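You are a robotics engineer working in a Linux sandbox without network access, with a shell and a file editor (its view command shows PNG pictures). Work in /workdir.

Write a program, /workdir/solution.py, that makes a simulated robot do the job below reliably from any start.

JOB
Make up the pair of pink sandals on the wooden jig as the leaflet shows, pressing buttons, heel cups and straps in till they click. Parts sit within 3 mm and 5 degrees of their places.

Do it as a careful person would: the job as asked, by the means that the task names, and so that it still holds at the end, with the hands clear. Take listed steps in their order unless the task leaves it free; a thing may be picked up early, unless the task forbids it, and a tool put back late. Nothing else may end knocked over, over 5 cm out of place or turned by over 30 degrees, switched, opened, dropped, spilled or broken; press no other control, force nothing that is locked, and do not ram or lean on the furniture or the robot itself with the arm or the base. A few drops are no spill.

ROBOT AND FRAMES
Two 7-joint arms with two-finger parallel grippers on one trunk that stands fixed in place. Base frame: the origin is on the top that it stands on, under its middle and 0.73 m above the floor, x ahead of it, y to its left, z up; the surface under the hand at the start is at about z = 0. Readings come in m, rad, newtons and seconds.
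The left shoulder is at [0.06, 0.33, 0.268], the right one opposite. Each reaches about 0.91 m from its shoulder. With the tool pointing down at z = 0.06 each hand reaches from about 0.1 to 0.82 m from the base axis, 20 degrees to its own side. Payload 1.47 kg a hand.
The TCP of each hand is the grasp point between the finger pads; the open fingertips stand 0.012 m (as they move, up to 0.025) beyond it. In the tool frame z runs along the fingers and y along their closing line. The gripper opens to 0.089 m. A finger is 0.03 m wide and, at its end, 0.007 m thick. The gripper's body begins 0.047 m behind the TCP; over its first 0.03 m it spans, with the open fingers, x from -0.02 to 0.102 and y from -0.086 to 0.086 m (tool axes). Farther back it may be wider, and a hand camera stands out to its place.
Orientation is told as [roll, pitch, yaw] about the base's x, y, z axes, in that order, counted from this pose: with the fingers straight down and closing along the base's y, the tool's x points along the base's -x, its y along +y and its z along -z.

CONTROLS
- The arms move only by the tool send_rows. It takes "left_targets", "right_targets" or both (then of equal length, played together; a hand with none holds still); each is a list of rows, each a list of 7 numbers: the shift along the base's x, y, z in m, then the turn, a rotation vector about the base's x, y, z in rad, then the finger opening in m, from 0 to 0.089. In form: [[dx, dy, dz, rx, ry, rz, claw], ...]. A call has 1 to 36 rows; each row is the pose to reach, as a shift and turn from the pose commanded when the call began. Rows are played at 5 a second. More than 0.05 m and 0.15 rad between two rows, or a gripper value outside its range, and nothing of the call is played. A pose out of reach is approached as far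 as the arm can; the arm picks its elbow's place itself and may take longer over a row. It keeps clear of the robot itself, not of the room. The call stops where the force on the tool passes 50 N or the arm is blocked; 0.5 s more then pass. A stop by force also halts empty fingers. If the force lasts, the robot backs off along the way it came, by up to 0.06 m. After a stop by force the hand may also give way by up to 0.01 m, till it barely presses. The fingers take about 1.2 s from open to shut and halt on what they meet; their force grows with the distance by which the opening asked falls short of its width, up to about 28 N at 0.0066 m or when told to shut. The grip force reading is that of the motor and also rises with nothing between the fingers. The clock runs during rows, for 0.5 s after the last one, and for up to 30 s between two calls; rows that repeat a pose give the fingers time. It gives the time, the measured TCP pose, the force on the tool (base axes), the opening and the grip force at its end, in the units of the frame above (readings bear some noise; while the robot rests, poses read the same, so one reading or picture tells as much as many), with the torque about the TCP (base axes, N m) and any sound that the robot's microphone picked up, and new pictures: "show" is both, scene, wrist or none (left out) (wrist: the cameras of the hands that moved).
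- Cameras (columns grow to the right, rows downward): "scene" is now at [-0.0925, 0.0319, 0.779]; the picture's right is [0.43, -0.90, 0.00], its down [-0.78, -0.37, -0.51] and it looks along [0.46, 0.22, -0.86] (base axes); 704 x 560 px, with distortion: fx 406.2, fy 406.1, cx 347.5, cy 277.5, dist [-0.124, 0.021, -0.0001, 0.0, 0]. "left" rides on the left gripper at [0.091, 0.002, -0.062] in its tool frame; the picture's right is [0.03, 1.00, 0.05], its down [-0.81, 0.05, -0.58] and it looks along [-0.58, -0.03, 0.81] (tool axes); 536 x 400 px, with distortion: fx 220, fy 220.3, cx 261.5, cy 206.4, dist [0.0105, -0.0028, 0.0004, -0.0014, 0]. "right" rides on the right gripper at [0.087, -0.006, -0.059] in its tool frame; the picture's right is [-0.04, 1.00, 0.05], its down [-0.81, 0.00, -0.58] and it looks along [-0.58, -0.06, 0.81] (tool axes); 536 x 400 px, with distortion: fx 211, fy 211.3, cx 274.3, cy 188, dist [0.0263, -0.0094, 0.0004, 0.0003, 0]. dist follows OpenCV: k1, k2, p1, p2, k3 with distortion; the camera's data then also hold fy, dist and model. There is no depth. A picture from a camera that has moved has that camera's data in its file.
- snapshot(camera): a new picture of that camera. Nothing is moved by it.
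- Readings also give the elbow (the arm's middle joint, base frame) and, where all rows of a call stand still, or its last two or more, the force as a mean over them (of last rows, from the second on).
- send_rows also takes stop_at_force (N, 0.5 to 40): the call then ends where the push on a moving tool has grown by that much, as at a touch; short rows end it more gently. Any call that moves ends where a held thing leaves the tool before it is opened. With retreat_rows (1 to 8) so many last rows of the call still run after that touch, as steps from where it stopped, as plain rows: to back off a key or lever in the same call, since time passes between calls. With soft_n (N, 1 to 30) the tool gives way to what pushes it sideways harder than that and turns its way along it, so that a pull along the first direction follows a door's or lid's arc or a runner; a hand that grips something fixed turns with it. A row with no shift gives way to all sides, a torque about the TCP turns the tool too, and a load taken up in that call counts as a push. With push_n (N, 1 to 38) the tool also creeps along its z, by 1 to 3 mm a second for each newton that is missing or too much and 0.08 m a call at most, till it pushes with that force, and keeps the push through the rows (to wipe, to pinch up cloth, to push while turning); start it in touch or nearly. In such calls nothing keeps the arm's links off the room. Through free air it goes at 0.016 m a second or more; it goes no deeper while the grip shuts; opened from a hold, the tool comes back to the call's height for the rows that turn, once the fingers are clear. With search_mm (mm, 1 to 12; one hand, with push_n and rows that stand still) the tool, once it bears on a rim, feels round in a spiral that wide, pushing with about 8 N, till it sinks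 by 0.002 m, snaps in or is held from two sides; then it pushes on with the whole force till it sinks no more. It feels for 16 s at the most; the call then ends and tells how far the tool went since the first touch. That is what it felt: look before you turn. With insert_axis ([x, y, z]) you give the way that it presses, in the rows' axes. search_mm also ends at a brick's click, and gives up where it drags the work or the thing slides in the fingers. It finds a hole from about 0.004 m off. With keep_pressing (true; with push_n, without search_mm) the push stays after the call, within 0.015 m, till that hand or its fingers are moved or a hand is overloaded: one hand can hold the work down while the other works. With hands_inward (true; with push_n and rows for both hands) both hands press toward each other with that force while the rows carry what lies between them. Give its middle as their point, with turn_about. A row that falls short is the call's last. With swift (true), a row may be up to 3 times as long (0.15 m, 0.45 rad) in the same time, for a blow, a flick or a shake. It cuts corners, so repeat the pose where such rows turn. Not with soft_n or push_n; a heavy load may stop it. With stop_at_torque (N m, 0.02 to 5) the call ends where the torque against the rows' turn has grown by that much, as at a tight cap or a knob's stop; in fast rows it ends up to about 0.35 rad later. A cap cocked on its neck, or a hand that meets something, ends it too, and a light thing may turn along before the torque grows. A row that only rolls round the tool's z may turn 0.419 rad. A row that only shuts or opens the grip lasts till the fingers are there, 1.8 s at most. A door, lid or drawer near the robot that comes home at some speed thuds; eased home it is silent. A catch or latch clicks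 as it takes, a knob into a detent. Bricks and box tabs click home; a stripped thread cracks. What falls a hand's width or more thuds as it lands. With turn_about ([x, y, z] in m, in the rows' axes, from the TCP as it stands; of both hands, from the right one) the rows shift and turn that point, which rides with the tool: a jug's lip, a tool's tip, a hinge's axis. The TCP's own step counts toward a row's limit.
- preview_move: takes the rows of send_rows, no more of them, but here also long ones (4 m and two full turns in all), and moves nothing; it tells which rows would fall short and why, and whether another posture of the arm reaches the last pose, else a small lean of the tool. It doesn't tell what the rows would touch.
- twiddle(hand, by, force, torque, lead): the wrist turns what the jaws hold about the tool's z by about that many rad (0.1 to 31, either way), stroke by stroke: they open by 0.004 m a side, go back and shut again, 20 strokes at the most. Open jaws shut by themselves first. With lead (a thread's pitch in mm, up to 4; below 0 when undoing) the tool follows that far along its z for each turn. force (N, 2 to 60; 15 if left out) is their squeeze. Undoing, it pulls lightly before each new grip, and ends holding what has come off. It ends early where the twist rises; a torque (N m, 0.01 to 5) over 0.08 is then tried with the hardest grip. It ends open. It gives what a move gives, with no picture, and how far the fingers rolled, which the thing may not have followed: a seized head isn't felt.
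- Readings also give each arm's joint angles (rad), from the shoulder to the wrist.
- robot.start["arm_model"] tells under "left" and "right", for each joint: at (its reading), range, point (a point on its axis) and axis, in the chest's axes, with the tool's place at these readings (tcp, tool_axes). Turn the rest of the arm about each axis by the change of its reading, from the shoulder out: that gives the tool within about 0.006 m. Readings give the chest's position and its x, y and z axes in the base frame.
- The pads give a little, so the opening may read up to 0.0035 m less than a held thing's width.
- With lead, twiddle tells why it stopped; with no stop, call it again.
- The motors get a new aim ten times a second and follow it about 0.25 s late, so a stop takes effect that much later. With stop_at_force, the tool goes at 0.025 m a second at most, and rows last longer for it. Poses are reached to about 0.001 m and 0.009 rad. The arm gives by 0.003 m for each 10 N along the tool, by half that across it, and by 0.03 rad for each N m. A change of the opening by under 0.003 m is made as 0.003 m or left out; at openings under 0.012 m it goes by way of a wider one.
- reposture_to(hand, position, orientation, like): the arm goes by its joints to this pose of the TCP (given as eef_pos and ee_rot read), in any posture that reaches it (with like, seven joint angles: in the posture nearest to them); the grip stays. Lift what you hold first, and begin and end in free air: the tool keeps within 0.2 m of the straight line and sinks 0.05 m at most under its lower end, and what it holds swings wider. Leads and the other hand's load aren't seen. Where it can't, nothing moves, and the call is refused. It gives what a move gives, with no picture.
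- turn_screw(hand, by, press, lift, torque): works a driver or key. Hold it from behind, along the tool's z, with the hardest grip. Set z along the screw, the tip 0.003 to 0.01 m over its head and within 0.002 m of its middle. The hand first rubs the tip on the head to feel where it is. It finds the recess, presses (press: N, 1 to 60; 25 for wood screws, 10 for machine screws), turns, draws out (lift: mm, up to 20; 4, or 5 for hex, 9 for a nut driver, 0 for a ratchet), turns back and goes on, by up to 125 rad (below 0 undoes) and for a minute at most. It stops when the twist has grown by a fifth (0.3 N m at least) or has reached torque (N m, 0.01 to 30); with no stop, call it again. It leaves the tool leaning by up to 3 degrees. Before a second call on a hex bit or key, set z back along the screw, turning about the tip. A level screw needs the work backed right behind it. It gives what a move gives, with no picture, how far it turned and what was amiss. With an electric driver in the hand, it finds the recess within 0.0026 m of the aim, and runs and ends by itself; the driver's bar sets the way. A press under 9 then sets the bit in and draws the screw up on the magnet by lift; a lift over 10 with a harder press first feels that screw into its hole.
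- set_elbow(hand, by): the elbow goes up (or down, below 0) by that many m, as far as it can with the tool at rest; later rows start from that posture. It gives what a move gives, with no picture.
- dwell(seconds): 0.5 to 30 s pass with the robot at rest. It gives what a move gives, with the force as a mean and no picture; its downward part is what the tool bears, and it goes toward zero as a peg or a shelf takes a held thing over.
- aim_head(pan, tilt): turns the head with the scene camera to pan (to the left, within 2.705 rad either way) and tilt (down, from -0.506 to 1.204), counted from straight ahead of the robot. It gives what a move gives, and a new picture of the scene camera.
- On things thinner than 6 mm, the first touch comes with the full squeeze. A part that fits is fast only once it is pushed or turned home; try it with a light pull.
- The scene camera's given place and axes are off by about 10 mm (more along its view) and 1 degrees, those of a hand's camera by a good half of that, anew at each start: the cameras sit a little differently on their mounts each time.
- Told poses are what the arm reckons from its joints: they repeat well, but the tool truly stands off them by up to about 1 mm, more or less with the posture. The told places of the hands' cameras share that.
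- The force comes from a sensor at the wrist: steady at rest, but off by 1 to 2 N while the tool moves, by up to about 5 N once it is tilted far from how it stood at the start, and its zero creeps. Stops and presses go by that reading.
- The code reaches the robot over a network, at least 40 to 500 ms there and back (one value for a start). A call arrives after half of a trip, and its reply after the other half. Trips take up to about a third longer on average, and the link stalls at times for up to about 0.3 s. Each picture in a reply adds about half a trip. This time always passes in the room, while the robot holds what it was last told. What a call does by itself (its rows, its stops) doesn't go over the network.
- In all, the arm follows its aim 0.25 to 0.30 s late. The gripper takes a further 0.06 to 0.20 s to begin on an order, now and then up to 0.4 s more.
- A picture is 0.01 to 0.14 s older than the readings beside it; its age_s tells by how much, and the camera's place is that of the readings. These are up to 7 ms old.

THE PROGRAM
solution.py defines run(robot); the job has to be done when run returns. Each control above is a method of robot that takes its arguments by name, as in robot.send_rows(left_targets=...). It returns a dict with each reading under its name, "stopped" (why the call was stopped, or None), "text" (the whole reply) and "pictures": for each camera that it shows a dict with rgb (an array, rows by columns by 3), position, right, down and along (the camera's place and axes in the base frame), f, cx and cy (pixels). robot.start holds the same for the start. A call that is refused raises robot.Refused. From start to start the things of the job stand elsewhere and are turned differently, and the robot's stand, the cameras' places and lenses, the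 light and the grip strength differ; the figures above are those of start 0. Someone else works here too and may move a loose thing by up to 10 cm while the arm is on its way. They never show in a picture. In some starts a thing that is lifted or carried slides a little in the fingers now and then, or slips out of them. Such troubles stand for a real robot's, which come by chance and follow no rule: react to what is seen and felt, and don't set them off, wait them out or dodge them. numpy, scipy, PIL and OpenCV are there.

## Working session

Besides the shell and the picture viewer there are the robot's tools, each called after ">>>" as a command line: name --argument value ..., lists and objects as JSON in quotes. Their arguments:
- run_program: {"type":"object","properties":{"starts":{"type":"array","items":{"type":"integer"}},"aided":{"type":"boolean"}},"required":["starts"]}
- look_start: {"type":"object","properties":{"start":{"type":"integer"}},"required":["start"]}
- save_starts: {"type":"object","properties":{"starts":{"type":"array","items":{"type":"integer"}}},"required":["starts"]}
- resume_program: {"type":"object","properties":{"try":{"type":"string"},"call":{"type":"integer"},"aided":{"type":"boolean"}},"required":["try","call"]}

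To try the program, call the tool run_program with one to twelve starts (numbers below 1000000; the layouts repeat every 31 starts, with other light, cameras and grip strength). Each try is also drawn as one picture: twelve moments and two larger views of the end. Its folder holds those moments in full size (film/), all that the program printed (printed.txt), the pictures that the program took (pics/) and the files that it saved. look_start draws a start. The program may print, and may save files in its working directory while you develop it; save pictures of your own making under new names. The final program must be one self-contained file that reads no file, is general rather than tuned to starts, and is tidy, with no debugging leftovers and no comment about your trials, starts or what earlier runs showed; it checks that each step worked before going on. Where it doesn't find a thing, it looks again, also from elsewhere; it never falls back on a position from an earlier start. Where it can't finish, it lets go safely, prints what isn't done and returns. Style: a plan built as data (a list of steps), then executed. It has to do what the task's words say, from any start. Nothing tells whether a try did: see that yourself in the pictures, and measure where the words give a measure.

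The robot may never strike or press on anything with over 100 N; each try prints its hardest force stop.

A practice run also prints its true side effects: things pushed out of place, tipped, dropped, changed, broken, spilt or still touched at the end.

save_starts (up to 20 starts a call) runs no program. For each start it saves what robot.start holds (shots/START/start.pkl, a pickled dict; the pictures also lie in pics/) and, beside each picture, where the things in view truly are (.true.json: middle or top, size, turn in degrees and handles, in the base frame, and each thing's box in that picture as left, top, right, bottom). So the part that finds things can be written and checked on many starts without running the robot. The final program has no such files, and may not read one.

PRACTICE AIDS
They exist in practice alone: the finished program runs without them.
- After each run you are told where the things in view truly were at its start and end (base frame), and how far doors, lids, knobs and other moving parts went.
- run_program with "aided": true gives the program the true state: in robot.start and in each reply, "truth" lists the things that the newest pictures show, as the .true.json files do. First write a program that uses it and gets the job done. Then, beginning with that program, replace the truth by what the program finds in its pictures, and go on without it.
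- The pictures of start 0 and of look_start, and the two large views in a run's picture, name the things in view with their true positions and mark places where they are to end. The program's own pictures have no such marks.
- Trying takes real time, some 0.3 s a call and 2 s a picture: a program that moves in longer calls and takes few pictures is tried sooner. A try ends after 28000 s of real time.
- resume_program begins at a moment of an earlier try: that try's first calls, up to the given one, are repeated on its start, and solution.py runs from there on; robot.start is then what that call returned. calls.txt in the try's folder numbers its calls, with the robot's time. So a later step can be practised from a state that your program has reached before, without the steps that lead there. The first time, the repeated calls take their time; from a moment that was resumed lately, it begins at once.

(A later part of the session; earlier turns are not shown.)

```bash
cd /workdir && cat src/70_work.py
```

```text
# ---------------------------------------------------------------- getting about and looking

# Places of a hand from which the whole bench is seen: bearing from the arm's stand (degrees), distance
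# from it (m), the hand's turn against that bearing and its lean (degrees).
LOOKOUTS = {"right": [(50, .38, 320, 15), (15, .32, 250, 30), (20, .34, 170, 25), (30, .38, 100, 30), (25, .3, 35, 15)],
            "left": [(45, .4, 325, 10), (15, .42, 320, 20), (-20, .42, 290, 5), (20, .42, 220, 30),
                     (45, .36, 160, 25), (35, .4, 100, 20), (30, .36, 40, 15)]}
CRUISING_HEIGHT = 0.32
SQUEEZES = {"outsole": 11 * MM, "footbed": 6 * MM}  # these soles are soft: a harder grip would narrow their holes
# First guesses of how far a part has slid between the fingers, in mm along the tool's x and z.
SLIDES = (0, 0), (6, 0), (-6, 0), (12, 0), (-12, 0), (0, 5), (0, -5), (0, -10)


def cheapest_path(costs, first, last):
    """The cheapest chain of neighbouring cells from one cell of an array to another."""
    cells = np.argwhere(np.ones_like(costs))
    a, b = KDTree(cells).query_pairs(1.8, output_type="ndarray").T
    steps = norm(cells[a] - cells[b], axis=1) * (costs.flat[a] + costs.flat[b])
    first, *path = (np.ravel_multi_index(cell, costs.shape) for cell in (first, last))
    before = sparse.csgraph.dijkstra(sparse.csr_matrix((steps, (a, b)), (costs.size,) * 2), False, first, True)[1]
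    while path[-1] != first:
        path.append(before[path[-1]])
    return tuple(cells[path[::-1]].T)


class Hold:
    """A part in the fingers; grip is the tool's pose in the part's frame."""

    def __init__(self, arm, part, width):
        self.arm, self.part, self.width = arm, part, width
        self.origin, self.losses, self.soft = part.pose, arm.losses, part.kind in SQUEEZES and width > 0.01
        self.grip = self.anchor = inv(part.pose) @ arm.pose

    @property
    def kept(self):
        """Whether the fingers, as far as they can feel, still hold the part."""
        filled = self.soft or max(self.width - 5 * MM, 1.2 * MM) < self.arm.opening < self.width + 3 * MM
        return filled and self.arm.squeeze > 0.6 and self.arm.losses == self.losses

    def measure(self, view):
        """Finds in the hand's picture how the part sits in the fingers, where it may have slid."""
        def fit(grip, x, z, slack):
            guess = view.tool @ frame((x * MM, 0, z * MM)) @ inv(grip)
            return Fit([view], part.shape, guess, scale, (*slack, 0.02 * (part.kind != "button"), 0),
                       screens=[apply(view.tool, view.hand.points)[view.hand.faces]], axes=view.tool[:3, :3])

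        part = self.part
        if not self.kept:
            raise Setback(f"the {part.kind} has left the fingers")
        free, view.free = view.free, view.filled  # the part shows in front of the fingers, too
        scale = part.scale * (1 - self.soft * (1 - self.arm.opening / self.width) * self.anchor[:3, 1] ** 2)
        steady = fit(self.anchor, 0, 0, (.0007, .001, .0004, .01, .015))
        slid = max((fit(self.grip, *slide, (.003, .001, .002, .02, .08)) for slide in SLIDES), key=lambda f: f.score)
        skins = np.array([apply(pose, part.shape.skin * scale) for pose in (steady.pose, slid.pose)])
        pixels, way = (np.median(norm(after - before, axis=1)) for before, after in (view.project(skins), skins / MM))
        note("held", part.kind, steady.score, slid.score, gap(inv(view.tool) @ steady.pose, inv(self.anchor)) * 1000)
        across = pixels > 1.5 + 0.4 * way  # one picture can't tell a slide along its line of sight
        if across and slid.score > max(steady.score + 0.12, FAINT):
            note("! slid", part.kind, steady.score, slid.score, gap(inv(view.tool) @ slid.pose, inv(self.anchor)) * 1000)
            self.anchor, steady = inv(slid.pose) @ view.tool, slid
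        self.grip, part.pose = inv(steady.pose) @ view.tool, steady.pose
        view.free = free * ~cover(view, [part])

    def overhang(self, relief, pose):
        """How far over this pose the part has to stay for the hand to keep off what lies under it."""
        fingers, body = (apply(pose @ self.grip, points) for points in hand_points(self.width))
        return max(relief.sunk(fingers, SNUG), relief.sunk(body, SNUG) + 4 * MM)


class Scout:
    """Takes the hands safely about the bench, and finds things on it."""

    def __init__(self, robot):
        self.robot, self.arms = robot, [Arm(robot, name) for name in ("left", "right")]
        self.bench = self.hold = self.busy = None
        self.surveys = 0

    def route(self, arm, curve):
        """Legs along a curve of poses, drawn in and lifted as the things on the bench demand; or None."""
        if self.bench is None:
            curve[:, 2, 3] = curve[:, 2, 3].clip(CRUISING_HEIGHT - 0.01)
            return [curve]
        part, points = None, np.vstack(hand_points(max(arm.opening - 2 * PLAY, 0)))
        if self.hold:
            part = self.hold.part
            points = np.vstack([points, apply(inv(self.hold.grip), part.shape.skin[::5] * part.scale)])
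        pulls, lifts = np.arange(-6, 16) * 0.016, np.arange(20) * 0.016
        poses = np.tile(curve[:, None, None], (1, len(pulls), len(lifts), 1, 1))
        inward = unit((arm.shoulder - poses[..., :3, 3] + 0.1 * poses[..., :3, 2]) * (1, 1, 0))
        poses[..., :3, 3] += inward * pulls[:, None, None] + Z * lifts[:, None]
        swept = points @ poses[:, :, 0, :3, :3].swapaxes(2, 3) + poses[:, :, :1, :3, 3]
        relief = Relief(self.bench, part)
        snug, near, wide = (relief.sunk(swept, margin)[..., None] - lifts for margin in MARGINS)
        first, last = (0, 6, 0), (len(curve) - 1, 6, 0)
        struck = snug > np.clip(max(snug[first], snug[last]), 0, 0.03) + 2 * MM
        costs = np.interp(wide, (-0.035, -0.012, 0.02), (1, 4, 12)) + np.interp(near, (-0.008, 0, 0.1), (0, 100, 900))
        costs += np.interp(arm.intrusion(swept), (-0.05, -0.008, 0.01), (0, 3, 200))[..., None]
        costs += (4 * arm.strain(poses)).clip(0, 300) + 5000 * struck
        if self.hold:
            costs += 15 * self.bench.hazards[*np.moveaxis(self.bench.grid.cells(poses[..., :3, 3]), -1, 0)]
        path = cheapest_path(costs, first, last)
        if struck[path][np.argmin(struck[path]):].any():
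            return None
        return np.split(poses[path], np.flatnonzero(wide[path][:-1] > -0.015) + 1)

    def follow(self, arm, goal, joints):
        """Takes a route to the goal that the arm can follow; tells whether there was one."""
        for _ in range(8 * (joints is not None)):
            arm.raise_elbow()
            routes = (self.route(arm, curve) for curve in arm.curves(goal, joints))
            routes = (legs for legs in routes if legs and arm.keeps_posture(legs, joints))
            if not (legs := next((legs for legs in routes if arm.can_follow(*legs)), None)):
                break
            note("route", np.vstack(legs)[:, 2, 3].max(), self.hold and self.hold.part.kind, arm.sag(arm.joints))
            if arm.cruise(legs, 0.03 if self.hold else 0.045):
                return flipped(joints) or not flipped(arm.joints)
        return False

    def travel(self, arm, goal):
        """Brings a hand to the goal; where that takes another posture, the arm changes it high over the bench."""
        joints = arm.posture(goal)
        if joints is None:
            raise Setback(f"a pose is beyond the {arm.name} arm's reach")
        if not self.follow(arm, goal, joints):
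            here, there = (arm.aloft(pose, CRUISING_HEIGHT + 0.02) for pose in (arm.pose, goal))
            ups = [here] + [at_height(arm.pose, CRUISING_HEIGHT + extra) for extra in (0.02, -0.04, -0.1)]
            posture = arm.solve(there, joints)
            if posture is None or not any(self.follow(arm, up, arm.solve(up, arm.joints)) for up in ups):
                raise Setback(f"the {arm.name} arm finds no way up")
            arm.swing(there, posture)
            if not self.follow(arm, goal, joints):
                raise Setback(f"the {arm.name} arm finds no way down")

    def park(self, arm):
        """Takes a hand up and aside, but no farther from the jig than the other hand needs."""
        side = np.sign(arm.shoulder[1])
        aside = 0.75 - side * (arm.shoulder - self.bench.jig.middle)[1] if self.bench else 0
        roll = (bearing(-arm.pose[:3, 0]) - bearing(arm.pose[:3, 3] - arm.shoulder)) / DEG % 360
        heading = side * np.interp(aside, (0, 0.26), (0, 45))
        self.travel(arm, arm.lookout(heading, 0.36, np.clip(roll, 50, 310), 0, CRUISING_HEIGHT))

    def go(self, arm, goal, claw=None):
        """Brings a hand to the goal, with the other out of the way; fingers close before the way and open after it."""
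        if self.busy is not arm:
            self.park(self.arms[arm is self.arms[0]])
            self.busy = arm
        if claw is not None and claw < arm.claw:
            arm.move(claw=claw)
        self.travel(arm, goal)
        if claw is not None and claw > arm.claw:
            arm.move(claw=claw)

    def look_at(self, place, distance, count):
        """Pictures of a place from different sides."""
        relief, hand, options, views = Relief(self.bench), np.vstack(hand_points(WIDE_OPEN)), [], []
        for arm, yaw, lean in itertools.product(self.arms, np.arange(0, 360, 30) * DEG, np.array([35, 15, -10]) * DEG):
            tool = arm.facing(place, distance, yaw, lean)
            eye = apply(tool, arm.mount[:3, 3])
            clear = relief.sunk(apply(tool, hand), WIDE) < -0.02 and arm.intrusion(apply(tool, hand)) < -0.04
            if clear and arm.strain(tool) < 0.55 and relief.sunk(np.linspace(eye, place, 30)[:20], NEAR) < 0:
                options.append((arm, tool, unit(eye - place)))
        while options and len(views) < count:
            efforts = [arm.strain(tool) + 0.3 * norm(gap(tool, arm.pose)) + 0.7 * (arm is not self.busy) + tool[2, 2]
                       for arm, tool, _ in options]
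            arm, tool, side = options.pop(np.argmin(efforts))
            try:
                self.go(arm, tool)
            except Setback:
                continue
            arm.move(claw=WIDE_OPEN)
            views.append(arm.look())
            options = [option for option in options if option[2] @ side < np.cos(30 * DEG)]
        return views

    def survey(self):
        """Looks over the whole bench, calibrates the cameras and takes stock."""
        views, aside = [], (0, 12, -12)[self.surveys % 3]
        self.surveys += 1
        for arm in self.arms[::-1]:
            for heading, *rest in LOOKOUTS[arm.name]:
                self.go(arm, arm.lookout(heading + aside, *rest, CRUISING_HEIGHT))
                arm.move(claw=WIDE_OPEN)
                views.append(arm.look())
        self.take_in(views)
        places = [part.middle for part in self.bench.parts if part.kind in UPPERS or part.score < 0.65]
        places = np.array(places + [self.bench.jig.middle])
        while len(places):
            near = norm(places - places[places[:, 1].argmax()], axis=1) < 0.16
            views += self.look_at(places[near].mean(0), 0.23, 2)
            places = places[~near]
        self.take_in(views)

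    def take_in(self, views):
        spots = calibrate(self.arms, views)
        fitted = [part for part in self.bench.parts if part.seat] if self.bench else []
        bench = Bench(self.bench.jig if fitted else find_jig(views, *WORK_AREA, spots), fitted)
        bench.take_stock(views, *(np.clip(bench.jig.middle[:2] + reach, *WORK_AREA) for reach in (-0.7, 0.7)))
        bench.chart(views, self.arms)
        self.bench = bench
        note("stock", bench.table, bench.scale * 175, bench.missing, [(p.kind, round(p.score, 2)) for p in bench.parts if p.score < .6])

    def seek(self, part):
        """Looks for a part that isn't where it was thought to be, first around that place."""
        if part in self.bench.parts:
            self.bench.parts.remove(part)
        place, views = np.r_[part.middle[:2], self.bench.table + 0.015], []
        for distance, reach in ((0.22, 0.2), (0.34, 0.4)):
            views += self.look_at(place, distance, 3)
            if len(views) > 1:
                self.bench.take_stock(views, place[:2] - reach, place[:2] + reach)
            if (part.kind, part.side) not in self.bench.missing:
                return


# ---------------------------------------------------------------- the work

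Seat = namedtuple("Seat", "kind sandal base place")  # the place is in mm, in the frame of the base

# How high over its seat, in mm, each kind of part first meets it.
LEADS = {"outsole": PIN_HEIGHT, "midsole": 28, "footbed": 15.3, "button": 6.5, **dict.fromkeys(UPPERS, TAB_DEPTH)}
# The offsets, in mm, at which a part is offered to its seat till it goes in.
FEELERS = (0, 0), (-1, 0), (1, 0), (0, -1), (0, 1), (-2.2, 0), (2.2, 0)
# How each snapping part is pressed: the fingers' opening and the spot between their tips, in mm.
PRESSES = {"button": (8.5, (0, 0, 9.6)), "heel cup": (34, (13, 0, 31.8)),
           **{kind: (7, (0, 0, strap["top"])) for kind, strap in STRAPS.items()}}


class Maker(Scout):
    """Fits the parts."""

    def __init__(self, robot):
        super().__init__(robot)
        self.mishaps, self.strays, self.offers, self.silences = [], set(), Counter(), Counter()

    def astray(self, part, news):
        """A setback after which the part has to be looked for."""
        self.strays.add(part)
        return Setback(f"the {part.kind} {news}")

    def base(self, seat):
        return next(part for part in self.bench.parts + [self.bench.jig]
                    if part.kind == seat.base and part.side in (0, seat.sandal))

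    def pose_of(self, seat):
        return self.base(seat).pose @ frame(np.multiply(seat.place, (1, seat.sandal, 1)) * MM * self.bench.scale)

    def misfit(self, part, seat):
        """How far a part's farthest point is off the seat; sideways, where the jig leaves play, it counts half."""
        points = part.shape.solid * part.scale
        return min(norm((apply(pose, points) - apply(self.pose_of(seat), points)) * (.5, .5, 1), axis=1).max()
                   for pose in twins(part, part.pose, 15))

    def choose(self, seat):
        """A loose part for the seat: one that lies on the jig, or else the one farthest toward its side."""
        for last in (False, True):
            loose = [part for part in self.bench.parts
                     if part.kind == seat.kind and part.side in (0, seat.sandal) and not part.seat]
            if loose:
                return max(loose, key=lambda part: (self.bench.on_jig(part), part.middle[1] * seat.sandal))
            if not last:
                self.survey()
        raise Setback(f"no loose {seat.kind} is to be seen")

    def place(self, seat):
        """Brings a part onto its seat."""
        part = self.choose(seat)
        for _ in range(5):
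            if self.misfit(part, seat) < 3 * MM:
                part.seat = seat
                return
            planner = Planner(self.bench, self.arms, part, self.mishaps)
            transfer = planner.transfer(self.pose_of(seat))
            failures = sum(norm(tool[:3, 3] - part.middle) < 0.08 for _, tool in self.mishaps)
            if (not transfer or failures % 4 == 3) and (stroke := planner.stroke()):
                self.slide(part, stroke)
                raise self.astray(part, "had to be pushed into the open")
            if not transfer:
                raise self.astray(part, "leaves no room for a grip")
            note("transfer", part.kind, transfer.arm.name, transfer.final, transfer.cost, part.middle, transfer.target[:3, 3], transfer.width,
                 np.arccos(-(transfer.pose @ transfer.grip)[2, 2]) / DEG, np.arccos(-(transfer.target @ transfer.grip)[2, 2] * .9999999) / DEG)
            self.mishaps.append((transfer.arm, transfer.pose @ transfer.grip))
            self.pick(part, transfer)
            self.mishaps.pop()
            if transfer.final:
                self.insert(seat, inv(self.pose_of(seat)) @ transfer.target)
                return
            self.set_down(transfer.target)
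        raise Setback(f"the {part.kind} didn't come to lie as needed")

    def verify(self, arm, part, least, slack=1):
        """Checks in a new picture that the part is about where it is thought to be, and measures it."""
        if not self.bench.confirm([arm.look()], part, least, slack):
            raise self.astray(part, "wasn't where it was expected")

    def hover(self, arm, tool, width, part):
        """Checks the part from over a pose, with the fingers as far out of the picture as there is room for."""
        relief, goal = Relief(self.bench), raised(tool, HOVER)
        for claw in np.linspace(width + 0.03 if width > 0.021 else WIDE_OPEN, width + 2 * PLAY, 5).clip(0, WIDE_OPEN):
            hand = apply(goal, np.vstack(hand_points(claw)))
            if relief.sunk(hand, NEAR) < 0 and arm.intrusion(hand) < -0.025:
                break
        self.go(arm, goal, claw)
        self.verify(arm, part, LIKELY)

    def slide(self, part, stroke):
        """Pushes the part gently over the bench with the closed fingers."""
        arm, first, last, _ = stroke
        self.mishaps.append((arm, first))
        self.hover(arm, first, 0, part)
        arm.move(claw=0)
        arm.move(first, last, pace=0.005, stop_at_force=5)
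        note("! stroke", first[:3, 3], last[:3, 3], arm.pose[:3, 3], first[2, 2], arm.force)
        part.pose = nudged(part.pose, gap(arm.pose, first) * (.5, .5, 0, 0, 0, 0))
        arm.move(nudged(arm.pose, 0.1 * gap(first, arm.pose)), raised(arm.pose, HOVER), pace=0.01)

    def pick(self, part, transfer):
        arm, part.pose = transfer.arm, transfer.pose
        self.hover(arm, part.pose @ transfer.grip, transfer.width, part)
        arm.move(claw=transfer.width + 2 * PLAY)
        if not arm.can_follow(tool := part.pose @ transfer.grip):
            raise Setback(f"the {arm.name} arm can't get down to the {part.kind}")
        arm.move(raised(tool, HOVER), withdrawn(tool, 0.02), pace=0.02)
        arm.move(tool, pace=0.005, stop_at_force=6)
        note("down", gap(arm.pose, tool) * 1000, arm.force)
        if norm(gap(arm.pose, tool)[:3]) > 3 * MM:
            raise self.astray(part, "or something beside it stopped the fingers")
        arm.move(claw=transfer.width - SQUEEZES.get(part.kind, 8 * MM))
        arm.move()
        note("grip", transfer.width * 1000, arm.opening * 1000, arm.force)
        self.hold = Hold(arm, part, transfer.width)
        if not self.hold.kept:
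            raise Setback(f"the fingers didn't close on the {part.kind}")
        self.carry(raised(arm.pose, 0.012), pace=0.006)
        self.carry(raised(tool, 0.035))
        self.hold.measure(arm.look())

    def carry(self, *legs, pace=0.015):
        if not self.hold.arm.move(*legs, pace=pace):
            raise Setback(self.hold.arm.stopped)

    def release(self):
        """Opens the fingers, lifts them off and notes where the part was left."""
        hold, arm, self.hold = self.hold, self.hold.arm, None
        hold.part.pose = arm.pose @ inv(hold.grip)
        arm.move(arm.pose)
        arm.move(claw=hold.width + 2 * PLAY)
        arm.move(clear := withdrawn(arm.pose, 0.023), raised(clear, 0.027), pace=0.012, rest=1)

    def set_down(self, pose):
        """Puts the held part down on the bare top in this pose."""
        hold, arm = self.hold, self.hold.arm
        self.go(arm, raised(pose @ hold.grip, 0.035))
        hold.measure(arm.look())
        tool, lowest = pose @ hold.grip, max(hold.overhang(Relief(self.bench, hold.part), pose), -2 * MM)
        self.carry(raised(tool, lowest + 0.009))
        arm.move(raised(tool, lowest), pace=0.0015, stop_at_force=3)
        note("set", lowest * 1000, gap(arm.pose, tool) * 1000, arm.force)
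        self.release()
        hold.part.pose = pose
        self.verify(arm, hold.part, LIKELY)

    def over(self, seat, twist, height, aside=(0, 0)):
        """The tool's pose that holds the part over the seat; twist is the part's pose against the seat's own."""
        return raised(self.pose_of(seat) @ frame(np.r_[aside, 0] * MM) @ twist @ self.hold.grip, height)

    def sight(self, seat, twist):
        """Measures the seat past the held part; a sole hides it, so it is looked at from both sides."""
        hold, arm, base, views = self.hold, self.hold.arm, self.base(seat), []
        asides = [self.over(seat, twist, 0.06, (0, 80 * side * seat.sandal)) for side in SIDES]
        for tool in asides if seat.kind in SOLES else [self.over(seat, twist, 0.033)]:
            if arm.posture(tool) is not None:
                self.go(arm, tool)
                views.append(arm.look())
                hold.measure(views[-1])
        bare = base.seat and not any(part.seat and self.base(part.seat) is base for part in self.bench.parts)
        if not self.bench.confirm(views, base, FAINT, 0.4) and bare:
            raise self.astray(base, "isn't to be seen on its seat")

    def offer(self, seat, twist, aside):
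        """Lowers the held part toward the seat, a little aside of it; tells whether it went in."""
        hold, arm, part = self.hold, self.hold.arm, self.hold.part
        lead, sole = LEADS[part.kind] * MM * part.scale, part.kind in SOLES
        start = self.over(seat, twist, lead + 0.004)
        self.carry(at_height(start, max(arm.pose[2, 3], start[2, 3])), start)
        hold.measure(view := arm.look())
        if not sole:
            self.bench.confirm([view], self.base(seat), LIKELY, 0.2)
        lowest = max(-MM if sole else 1.5 * MM, hold.overhang(Relief(self.bench, part), self.pose_of(seat) @ twist))
        if lowest > lead - 3.5 * MM:
            raise Setback(f"the {part.kind} has slid too deep between the fingers")
        arm.settle(nudged(self.over(seat, twist, lead + 0.0025, aside), arm.yielding(-Z)))
        feet, height = np.array([(x * MM * sole, 0, 0) for x, _ in DOWELS]), lead
        for _ in range(3):
            way = self.over(seat, twist, lowest)[2, 3] - arm.pose[2, 3]
            through = arm.move(arm.shifted(Z * way), pace=0.002, stop_at_force=4 if hold.soft else 7)
            if sole:
                hold.measure(arm.look())
            before, height = height, apply(inv(self.pose_of(seat)) @ arm.pose @ inv(hold.grip), feet)[:, 2].max()
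            note("push", part.kind, lowest * 1000, height * 1000, gap(arm.pose, self.over(seat, twist, 0))[:3] * 1000, arm.force)
            if through or not lowest + 2.2 * MM < height < before - MM:
                break
        return height < max(lowest + 2.2 * MM, lead - 6 * MM) or not hold.kept

    def insert(self, seat, twist):
        """Sets the held part on the seat, and checks it there."""
        arm, part, clicks = self.hold.arm, self.hold.part, self.hold.arm.clicks
        self.sight(seat, twist)
        for number in range(len(FEELERS)):
            self.offers[seat] += number > 0
            aside = FEELERS[self.offers[seat] % len(FEELERS) if number else 0]
            if self.offer(seat, twist, aside) or arm.clicks > clicks:
                break
            note("! miss", part.kind, aside)
        else:
            raise Setback(f"the {part.kind} didn't go onto its seat")
        self.release()
        part.clicked = arm.clicks > clicks
        if part.kind in SOLES:
            part.pose = nudged(part.pose, gap(self.pose_of(seat), part.pose) * (0, 0, 0, 1, 1, 0))
        self.verify(arm, part, FAINT, 3)
        note("seated", self.misfit(part, seat) * 1000, gap(part.pose, self.pose_of(seat) @ twist) * 1000)
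        if self.misfit(part, seat) > (3 if part.kind in SOLES else 4.5) * MM:
            raise self.astray(part, "doesn't sit on its seat")
        part.seat = seat

    def touching(self, part, spot, opening):
        """An arm and a pose of its tool, as upright as it can reach, with the fingertips on a spot of the part."""
        tools = [pose @ frame(spot, rot(Z * yaw) @ rot(Y * lean * DEG) @ DOWN) @ frame(-Z * fingertip(opening))
                 for pose in twins(part, self.pose_of(part.seat)) for yaw in (0, np.pi) for lean in range(-12, 13, 4)]
        options = list(itertools.product(self.arms, tools))
        efforts = [norm(gap(tool, arm.pose)) + arm.strain(tool) + 2000 * tool[2, 2] for arm, tool in options]
        for arm, tool in (options[number] for number in np.argsort(efforts)):
            if all(arm.posture(raised(tool, height)) is not None for height in (0.015, -0.005)):
                return arm, tool
        raise Setback(f"no hand gets onto the {part.kind}")

    def press(self, seat):
        """Presses the part on the seat with the fingertips, harder and harder, till it clicks."""
        part = self.bench.on(seat)
        opening, spot = (np.multiply(size, MM * part.scale) for size in PRESSES[seat.kind])
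        arm, touch = self.touching(part, spot, opening)
        self.go(arm, raised(touch, 0.015), opening)
        arm.move(rest=2)
        arm.settle(raised(touch, 0.005))
        zero, clicks = arm.force[2], arm.clicks
        arm.dab(arm.shifted(Z * (touch[2, 3] + MM - arm.pose[2, 3]), 34))
        note("dab", arm.clicks - clicks)
        for force in (32, 38, 43):
            if arm.clicks == clicks:
                way = min(touch[2, 3] + MM - arm.pose[2, 3], 0) * (arm.force[2] - zero < 5)
                arm.move(arm.shifted(Z * way, max(force + zero - arm.force[2], 0)), pace=0.007)
                note("press", gap(arm.pose, touch)[:3] * 1000, arm.force - Z * zero)
        self.silences[seat] += arm.clicks == clicks and arm.pose[2, 3] < touch[2, 3] + MM
        part.clicked = arm.clicks > clicks or self.silences[seat] > 2
        if not arm.move(raised(touch, 0.002), raised(touch, 0.02)):
            arm.move(raised(touch, 0.02))
        if not part.clicked:
            raise self.astray(part, "didn't click")
        part.pose = min(twins(part, self.pose_of(seat)), key=lambda pose: norm(pose - part.pose))

    def put_back(self):
        """Lifts a part that is still held clear of its seat and returns it, to be looked at afresh."""
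        if self.hold and self.hold.kept:
            self.strays.add(self.hold.part)
            self.busy.move(raised(self.busy.pose, 0.035), pace=0.01)
            self.set_down(self.hold.origin)

    def let_go(self):
        """Frees the working hand, with anything that it still holds lowered till it touches."""
        arm = self.busy
        if self.hold:
            if self.hold.kept:
                arm.move(at_height(arm.pose, self.bench.table + 0.03), pace=0.004, stop_at_force=3)
            self.strays.add(self.hold.part)
            self.release()
        elif arm and arm.pose[2, 3] < 0.07:
            arm.move(raised(arm.pose, 0.05), pace=0.015)

    def seek_strays(self):
        while self.strays:
            self.seek(self.strays.pop())
```

```bash
cd /workdir && cat src/60_plan.py src/90_run.py
```

```text
# ---------------------------------------------------------------- choosing grips

# Where a part can be pinched, in mm: the middle between the fingers, their closing line, the width between
# them, the half length and height of the patch that they bear on, and how far aside of it they may be set.
# Only the first pinch of a kind holds it well enough to fit it; the others serve to move or turn it.
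Pinch = namedtuple("Pinch", "middle closing width patch asides", defaults=[(0,)])


def sole_pinches(kind, side):
    """Across the waist, the ball or the heel, by the faces at either rim, and by a dowel."""
    half = THICKNESS[kind] / 2
    pinches = [Pinch((x, y * side, half), rot(Z * side * yaw * DEG) @ Y, width, (14, half))
               for x, y, yaw, width in ((-23, 2.6, 2.7, 54.8), (36, 0, 0, 70.4), (-45, 1.5, 3, 54.3))]
    pinches += [Pinch((-58, 0.9 * side, half), Y, 54.2, (6, half), (-13, -9, 9, 13))]
    pinches += [Pinch((-6, y * side, half), Z, 2 * half, (9, 14)) for y in (21.5, -15)]
    x, y = DOWELS[1]
    return pinches + [Pinch((x, y * side, 23), closing, 6.1, (4, 11)) for closing in (X, Y) if kind == "outsole"]


PINCHES = {key: sole_pinches(*key) for key in itertools.product(SOLES, SIDES)}
ASIDES = 0, -6, 6, -12, 12
PINCHES["button", 0] = [Pinch((0, 0, 4), Y, 23, (4, 4), ASIDES)]
PINCHES["heel cup", 0] = [
    Pinch((10, 0, 11), Y, 45.2, (12, 10), ASIDES),
    *(Pinch((13, CUP_RADIUS * side, 12), Y, 4, (11, 10)) for side in SIDES),
    *(Pinch((3.7, 3.5 * side, 10), rot(Z * side * 43.6 * DEG) @ X, 56, (5, 9)) for side in SIDES)]
PINCHES["buckle strap", 0] = [
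    Pinch((0, 0, 6), Y, 45.5, (9.5, 5.5), ASIDES),
    *(Pinch((0, 17 * side, 20), X, 19, (4, 12)) for side in SIDES),
    *(Pinch((0, 20.7 * side, 3), Y, 4.4, (9.5, 7), (-6, 6)) for side in SIDES),
    *(Pinch((0, -6 * side, 18.5), rot(X * side * -31 * DEG) @ Z, 60.7, (5, 6)) for side in SIDES)]
PINCHES["flower strap", 0] = [
    Pinch((0, 0, 5), Y, 61.2, (9.5, 4.5), ASIDES),
    *(Pinch((0, 26 * side, 12), X, 19, (4, 8)) for side in SIDES),
    *(Pinch((0, 28.5 * side, 1), Y, 4.4, (9.5, 5), (-9, 9)) for side in SIDES),
    Pinch((0, 0, 26.4), Z, 14.3, (15, 9.5))]
CLEARANCE, HOVER = 1.4 * MM, 0.06
TIPS = 0.8 * X, -0.8 * X, 0.95 * Y, -0.95 * Y  # leans from which a sole that is let go falls flat

Transfer = namedtuple("Transfer", "arm pose grip width target final cost")
Stroke = namedtuple("Stroke", "arm first last cost")


def twins(part, pose, fineness=1):
    """The poses in which a part looks as it does in this one."""
    count = {"button": 24 * fineness, **dict.fromkeys(STRAPS, 2)}.get(part.kind, 1)
    first = bearing(pose[2]) if part.kind == "button" else 0
    return [pose @ frame(axes=rot(Z * (first + k * 2 * np.pi / count))) for k in range(count)]


@functools.cache
class Grips:
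    """Every way to hold a kind of part: the tool's pose in the part's frame, and what speaks against it."""

    def __init__(self, kind, side, scale):
        rows = [(*row, number == 0) for number, pinch in enumerate(PINCHES[kind, side])
                for row in self.variants(SHAPES[kind, side], scale, pinch, 3.5 if number == 0 else 2)]
        self.poses, self.widths, self.costs, self.firm = map(np.array, zip(*rows))
        self.costs += (0.5 + 0.7 * (kind not in SOLES)) * ~self.firm + 0.4 * (self.widths < 0.01) * (kind in SOLES)
        hands = {width: hand_points(width) for width in set(self.widths)}
        self.fingers, self.bodies = (np.array([apply(pose, hands[width][k]) for pose, width, *_ in rows])
                                     for k in (0, 1))

    @staticmethod
    def variants(shape, scale, pinch, fineness):
        """The pose, width and cost of the pinch at each angle and depth at which the fingers miss the rest."""
        width, middle = pinch.width * scale, np.array(pinch.middle) * scale
        patch = np.array([(x * pinch.patch[0], 0, z * pinch.patch[1])
                          for x in np.linspace(-1, 1, 9) for z in np.linspace(-1, 1, 9)]) * scale
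        coming = X if pinch.closing[2] > 0.5 else Z
        for angle, flip in itertools.product(np.arange(-180, 180, 15) * DEG, (0, np.pi)):
            turn = rot(Y * angle) @ rot(Z * flip)
            axes = np.c_[np.cross(coming, pinch.closing), pinch.closing, -coming] @ turn
            x, _, z = (patch @ turn).T
            across, out, along = ((shape.skin / MM * scale - middle) @ axes).T
            depths = np.arange(z.max() - 2, z.min() + 2, -max(1.2, z.max() / fineness))
            for depth, aside in itertools.product(depths, pinch.asides):
                share = np.mean(((15.5 - abs(x - aside)).clip(0, 1)) * (depth + 0.5 - z).clip(0, 1))
                sweep = width / 2 + PLAY / MM + np.interp(depth - along, (0, 18, 30, 41), (9, 11, 18, 29))
                front = np.where(abs(out) > width / 2 + 1.2, depth + 1, depth - 55)  # of the fingers, or of the palm
                if share > 0.2 and not ((abs(across - aside) < 16.5) & (along < front) & (abs(out) < sweep)).any():
                    pose = frame((middle + axes @ (aside, 0, depth)) * MM, axes) @ frame(-Z * fingertip(width * MM))
                    yield pose, width * MM, 1 + 1.5 * (1 - share) ** 2 + 0.01 * abs(aside)


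class Planner:
    """Finds the safest chain of transfers that brings a part from where it lies to its seat."""

    def __init__(self, bench, arms, part, mishaps):
        self.bench, self.arms, self.part, self.mishaps = bench, arms, part, mishaps
        self.relief, self.grips = Relief(bench, part), Grips(part.kind, part.side, part.scale)

    def hardship(self, tools, bodies):
        """For each arm, what speaks against each of these tool poses; bodies are the points of the hand in them."""
        cost = 0.4 * np.arccos(-tools[:, 2, 2].clip(-1, 1)) ** 2
        cost += np.interp(self.relief.sunk(bodies, NEAR), (-0.02, -0.006), (0, 0.3), right=np.inf)
        cost += np.interp(self.relief.sunk(bodies, WIDE), (-0.01, 0.02), (0, 0.5))
        return np.array([np.interp(arm.intrusion(bodies + Z * HOVER / 2), (-0.07, -0.011), (0, 0.8), right=np.inf)
                         + cost + arm.strain(tools) + self.distrust(arm, tools) for arm in self.arms])

    def distrust(self, arm, tools):
        """A cost for those tool poses that are close to ones in which the arm has failed."""
        failed = np.reshape([tool for hand, tool in self.mishaps if hand is arm], (-1, 1, 4, 4))
        near = norm((tools - failed)[..., :3, 3], axis=2) < 0.04
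        alike = near & ((tools * failed)[..., :3, :3].sum((2, 3)) > 2.85)
        return 0.25 * near.sum(0) + 0.6 * alike.sum(0) ** 2

    def costs(self, pose, bare=False):
        """The cost of each arm and grip with the part at this pose, and how much too low the fingers would be."""
        tools = pose @ self.grips.poses
        costs, low = np.full((len(self.arms), len(tools)), np.inf, np.float32), np.zeros(len(tools), np.float32)
        chosen = np.flatnonzero(tools[:, 2, 2] < -np.cos(68 * DEG))
        if bare:
            deep = self.bench.table - pose[2, 3] - (self.grips.fingers[chosen] @ pose[2, :3]).min(1)
            close = deep
        else:
            fingers = apply(pose, self.grips.fingers[chosen])
            deep, close = self.relief.sunk(fingers, SNUG), self.relief.sunk(fingers, NEAR)
        low[chosen] = (deep + CLEARANCE).clip(0)
        bodies = apply(pose, self.grips.bodies[chosen]) + Z * low[chosen, None, None]
        costs[:, chosen] = self.hardship(tools[chosen], bodies)
        costs[:, chosen] += np.interp(close - low[chosen], (-CLEARANCE, 0.005), (0, 0.4))
        return costs, low

    def taking(self, pose):
        costs, low = self.costs(pose)
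        return costs + np.interp(low, (0, 0.1 * MM, 2 * MM), (0, 0.5, 3), right=np.inf)

    def fitting(self, pose):
        lean = np.arccos(-self.grips.poses[:, 2, 2].clip(-1, 1))
        return self.taking(pose) + np.where(self.grips.firm & (lean < 20 * DEG), 5 * lean, np.inf)

    def stages(self):
        """Poses in which the part could rest on the bare top."""
        poses, shape = [], self.part.shape
        spots = self.relief.free_spots(min(shape.radius + 0.005, 0.05), self.arms, 9)
        for spot, up, yaw in itertools.product(spots, RESTS[self.part.kind], np.arange(0, 360, 30) * DEG):
            turn = rot(Z * yaw) @ levelling(up)
            foot = np.r_[turn[:2] @ shape.middle, (shape.solid @ turn[2]).min()] * self.part.scale
            skin = apply(pose := frame(spot - foot, turn), shape.skin * self.part.scale)
            if self.relief.sunk(skin, NEAR) < MM and self.arms[0].intrusion(skin) < -0.04:
                poses.append(pose)
        return poses

    def awkwardness(self, arm, tool):
        """What the arm's real posture adds to the cost of a tool pose."""
        joints = arm.posture(tool)
        if joints is None or arm.posture(raised(tool, HOVER)) is None:
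            return np.inf
        pivots = arm.chain(joints)[1]
        forearm = np.vstack(np.linspace(pivots[5], pivots[3], 7)[:, None] + 0.05 * np.array([X, Y, Z, -X, -Y, -Z]))
        return (np.interp(self.relief.sunk(forearm, WIDE), (-0.06, -0.015), (0, 0.6), right=np.inf)
                + np.interp(norm(forearm[:, :2], axis=1).min(), (0.04, 0.08), (0.6, 0), np.inf)
                + abs(joints[2]) + 0.1 * abs(joints[4]))

    def cheapest(self, poses, taking, putting, starts, seats):
        """The first transfer of the cheapest chain from one of the first poses to one of the last; or None."""
        weighed = np.zeros(taking.shape, bool)
        for _ in range(150):
            values = np.r_[np.full(len(poses) - seats, np.inf), np.zeros(seats)].astype(np.float32)
            for _ in range(4):
                onward = putting + values[:, None, None]
                totals = taking + (onward.min(0) + self.grips.costs).astype(np.float32)
                values[starts:-seats] = totals[starts:-seats].min((1, 2), initial=np.inf)
            state = totals[:starts].min((1, 2)).argmin()
            cost, ends = totals[state].min(), []
            if np.isinf(cost):
                break
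            while state < len(poses) - seats and len(ends) < 8:
                arm, grip = np.unravel_index(totals[state].argmin(), totals.shape[1:])
                ends += [(state, arm, grip), (onward[:, arm, grip].argmin(), arm, grip)]
                state = ends[-1][0]
            added = 0
            for state, arm, grip in [end for end in ends if not weighed[end]]:
                extra = self.awkwardness(self.arms[arm], poses[state] @ self.grips.poses[grip])
                alike = state, arm, (self.grips.poses * self.grips.poses[grip])[:, :3, :3].sum((1, 2)) > 2.99
                taking[alike], putting[alike], weighed[alike] = taking[alike] + extra, putting[alike] + extra, True
                added += extra
            if added < 0.25:
                (state, arm, grip), (target, *_) = ends[:2]
                return Transfer(self.arms[arm], poses[state], self.grips.poses[grip], self.grips.widths[grip],
                                poses[target], len(ends) == 2, cost + added)
        return None

    def transfer(self, seat):
        """The next transfer on the way to the seat's pose; or None."""
        starts, seats = twins(self.part, self.part.pose), twins(self.part, seat)
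        first, last = [self.taking(pose) for pose in starts], [self.fitting(pose) for pose in seats]
        costs = np.array(first + last, np.float32)
        direct = self.cheapest(starts + seats, costs, costs.copy(), len(starts), len(seats))
        if direct and direct.cost < 2.6:
            return direct
        stages = self.stages()
        staged = [self.costs(pose, bare=self.part.kind not in SOLES) for pose in stages]
        first, last = list(costs[:len(starts)]), list(costs[len(starts):])
        taking = first + [cost + np.where(low > 0, np.inf, 0) for cost, low in staged] + last
        putting = first + [cost + np.interp(low, (0, 0.014), (0, 3), right=np.inf) for cost, low in staged] + last
        return self.cheapest(starts + stages + seats, np.array(taking, np.float32), np.array(putting, np.float32),
                             len(starts), len(seats)) or direct or self.righting(stages)

    def righting(self, stages):
        """A transfer that leans an overturned sole on its edge, from where it falls onto a stage; or None."""
        leaning, solid = [], self.part.shape.solid * self.part.scale
        for turn in map(rot, TIPS):
            edge = solid[(solid @ turn[2]).argmin()]
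            leaning += [stage @ frame(edge - turn @ edge, turn) for stage in stages if stage[2, 2] > 0]
        if self.part.kind not in SOLES or not leaning:
            return None
        poses = [self.part.pose] + stages + leaning
        costs = np.array([self.taking(pose) for pose in poses], np.float32)
        transfer = self.cheapest(poses, costs, costs.copy(), 1, len(leaning))
        return transfer and transfer._replace(final=False)

    def strokes(self, way, length):
        """The strokes of the closed fingers that push the part so far this way, from behind or from its hollow."""
        part, whole, (fingers, body), across = self.part, Relief(self.bench), hand_points(-PLAY), np.cross(Z, way)
        angles = np.array(list(itertools.product(range(0, 360, 20), (5, 20, 35, 50), range(0, 360, 30)))) * DEG
        turns = np.array([rot(Z * heading) @ rot(Y * lean) @ rot(Z * roll) @ DOWN for heading, lean, roll in angles])
        tools = np.array([frame(-np.r_[turn[:2, 2] * 0.02, (fingers @ turn[2]).min()], turn) for turn in turns])
        fingers, body = (points @ turns.swapaxes(1, 2) + tools[:, None, :3, 3] for points in (fingers, body))
        rear = ((part.middle - part.skin) @ way)[abs((part.middle - part.skin) @ across) < 0.025].max()
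        backs, low = (0, rear / 3, rear * 2 / 3, rear + 0.015, rear + 0.03), part.skin[:, 2].min() + 2 * CLEARANCE
        for back, aside, height in itertools.product(backs, (0, -0.005, 0.005), (low, part.middle[2])):
            start = np.r_[part.middle[:2], height] - back * way + aside * across
            spots = np.linspace(start, start + (back + length) * way, 3)
            clear = np.flatnonzero(whole.sunk(fingers + start, SNUG) < 0)
            for spot in spots[1:]:
                clear = clear[self.relief.sunk(fingers[clear] + spot, SNUG) < 0]
            costs = np.max([self.hardship(frame(spot) @ tools[clear], body[clear] + spot) for spot in spots], 0)
            costs += np.interp(whole.sunk(fingers[clear] + start, NEAR), (-CLEARANCE, 0.005), (0, 1.5))
            costs += 3 * turns[clear, 2, 2] + 40 * (abs(aside) + height - low)
            for arm, number in np.argwhere(np.isfinite(costs)):
                first, last = (frame(spot) @ tools[clear[number]] for spot in spots[::2])
                yield Stroke(self.arms[arm], first, last, costs[arm, number])

    def stroke(self):
        """The best stroke that slides the part to where it is easier to take, however it turns; or None."""
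        part, strokes = self.part, []
        for heading, length in itertools.product(np.arange(0, 360, 30) * DEG, (0.03, 0.06)):
            way = rot(Z * heading) @ X
            if self.relief.sunk(np.vstack([part.skin + share * length * way for share in (0.5, 1)]), SNUG) < 0.005:
                onward = np.mean([min(self.taking(nudged(part.pose, np.r_[length * way, 0, 0, yaw])).min(), 4)
                                  for yaw in (-0.6, 0, 0.6)])
                strokes += [stroke._replace(cost=stroke.cost + onward) for stroke in self.strokes(way, length)]
        return next((stroke for stroke in sorted(strokes, key=lambda stroke: stroke.cost)[:200]
                     if max(self.awkwardness(stroke.arm, tool) for tool in (stroke.first, stroke.last)) < 0.8), None)


# ---------------------------------------------------------------- the plan

Step = namedtuple("Step", "action seat")

# The leaflet, picture by picture: the part, the layers that it goes on, and its places on the left sandal.
LEAFLET = [("outsole", ["jig"], [(0, SANDAL_OFFSET)]),
           ("midsole", ["outsole"], [(0, 0)]),
           ("footbed", ["outsole", "midsole"], [(0, 0)]),
           ("button", ["footbed"], DOWELS),
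           ("heel cup", ["footbed"], DOWELS[:1]),
           ("buckle strap", ["footbed"], [STRAPS["buckle strap"]["at"]]),
           ("flower strap", ["footbed"], [STRAPS["flower strap"]["at"]])]
PLAN = [Step(action, Seat(kind, sandal, layers[0], (*place, sum(THICKNESS[layer] for layer in layers))))
        for kind, layers, places in LEAFLET for sandal in SIDES for place in places
        for action in (["place"] if kind in SOLES else ["place", "press"])]
ATTEMPTS = 15  # for each step
SURVEY_EVERY = 6  # attempts at one step


def describe(step):
    sandal = {LEFT: "left", RIGHT: "right"}[step.seat.sandal]
    return f"{step.action} the {step.seat.kind} of the {sandal} sandal"


def open_steps(bench):
    """The steps of the plan that are still to do."""
    parts = {part.seat: part for part in bench.parts} if bench else {}
    return [step for step in PLAN
            if step.seat not in parts or (step.action == "press" and not parts[step.seat].clicked)]


def run(robot):
    maker, attempts = Maker(robot), Counter()

    def attempt(action, *arguments):
        try:
            action(*arguments)
        except (Setback, robot.Refused, ValueError, IndexError, cv2.error) as setback:
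            print(f"Setback: {setback}")
            return False
        return True

    while (steps := open_steps(maker.bench)) and attempts[steps[0]] < ATTEMPTS:
        attempts[steps[0]] += 1
        note("=====", describe(steps[0]))
        if maker.bench is None or attempts[steps[0]] % SURVEY_EVERY == 0:
            attempt(maker.survey)
        elif not attempt(getattr(maker, steps[0].action), steps[0].seat):
            for remedy in (maker.put_back, maker.let_go, maker.seek_strays):
                attempt(remedy)
    for arm in maker.arms:
        attempt(maker.park, arm)
    print("Not done: " + "; ".join(map(describe, steps)) if steps else "Both sandals are made up.")
```

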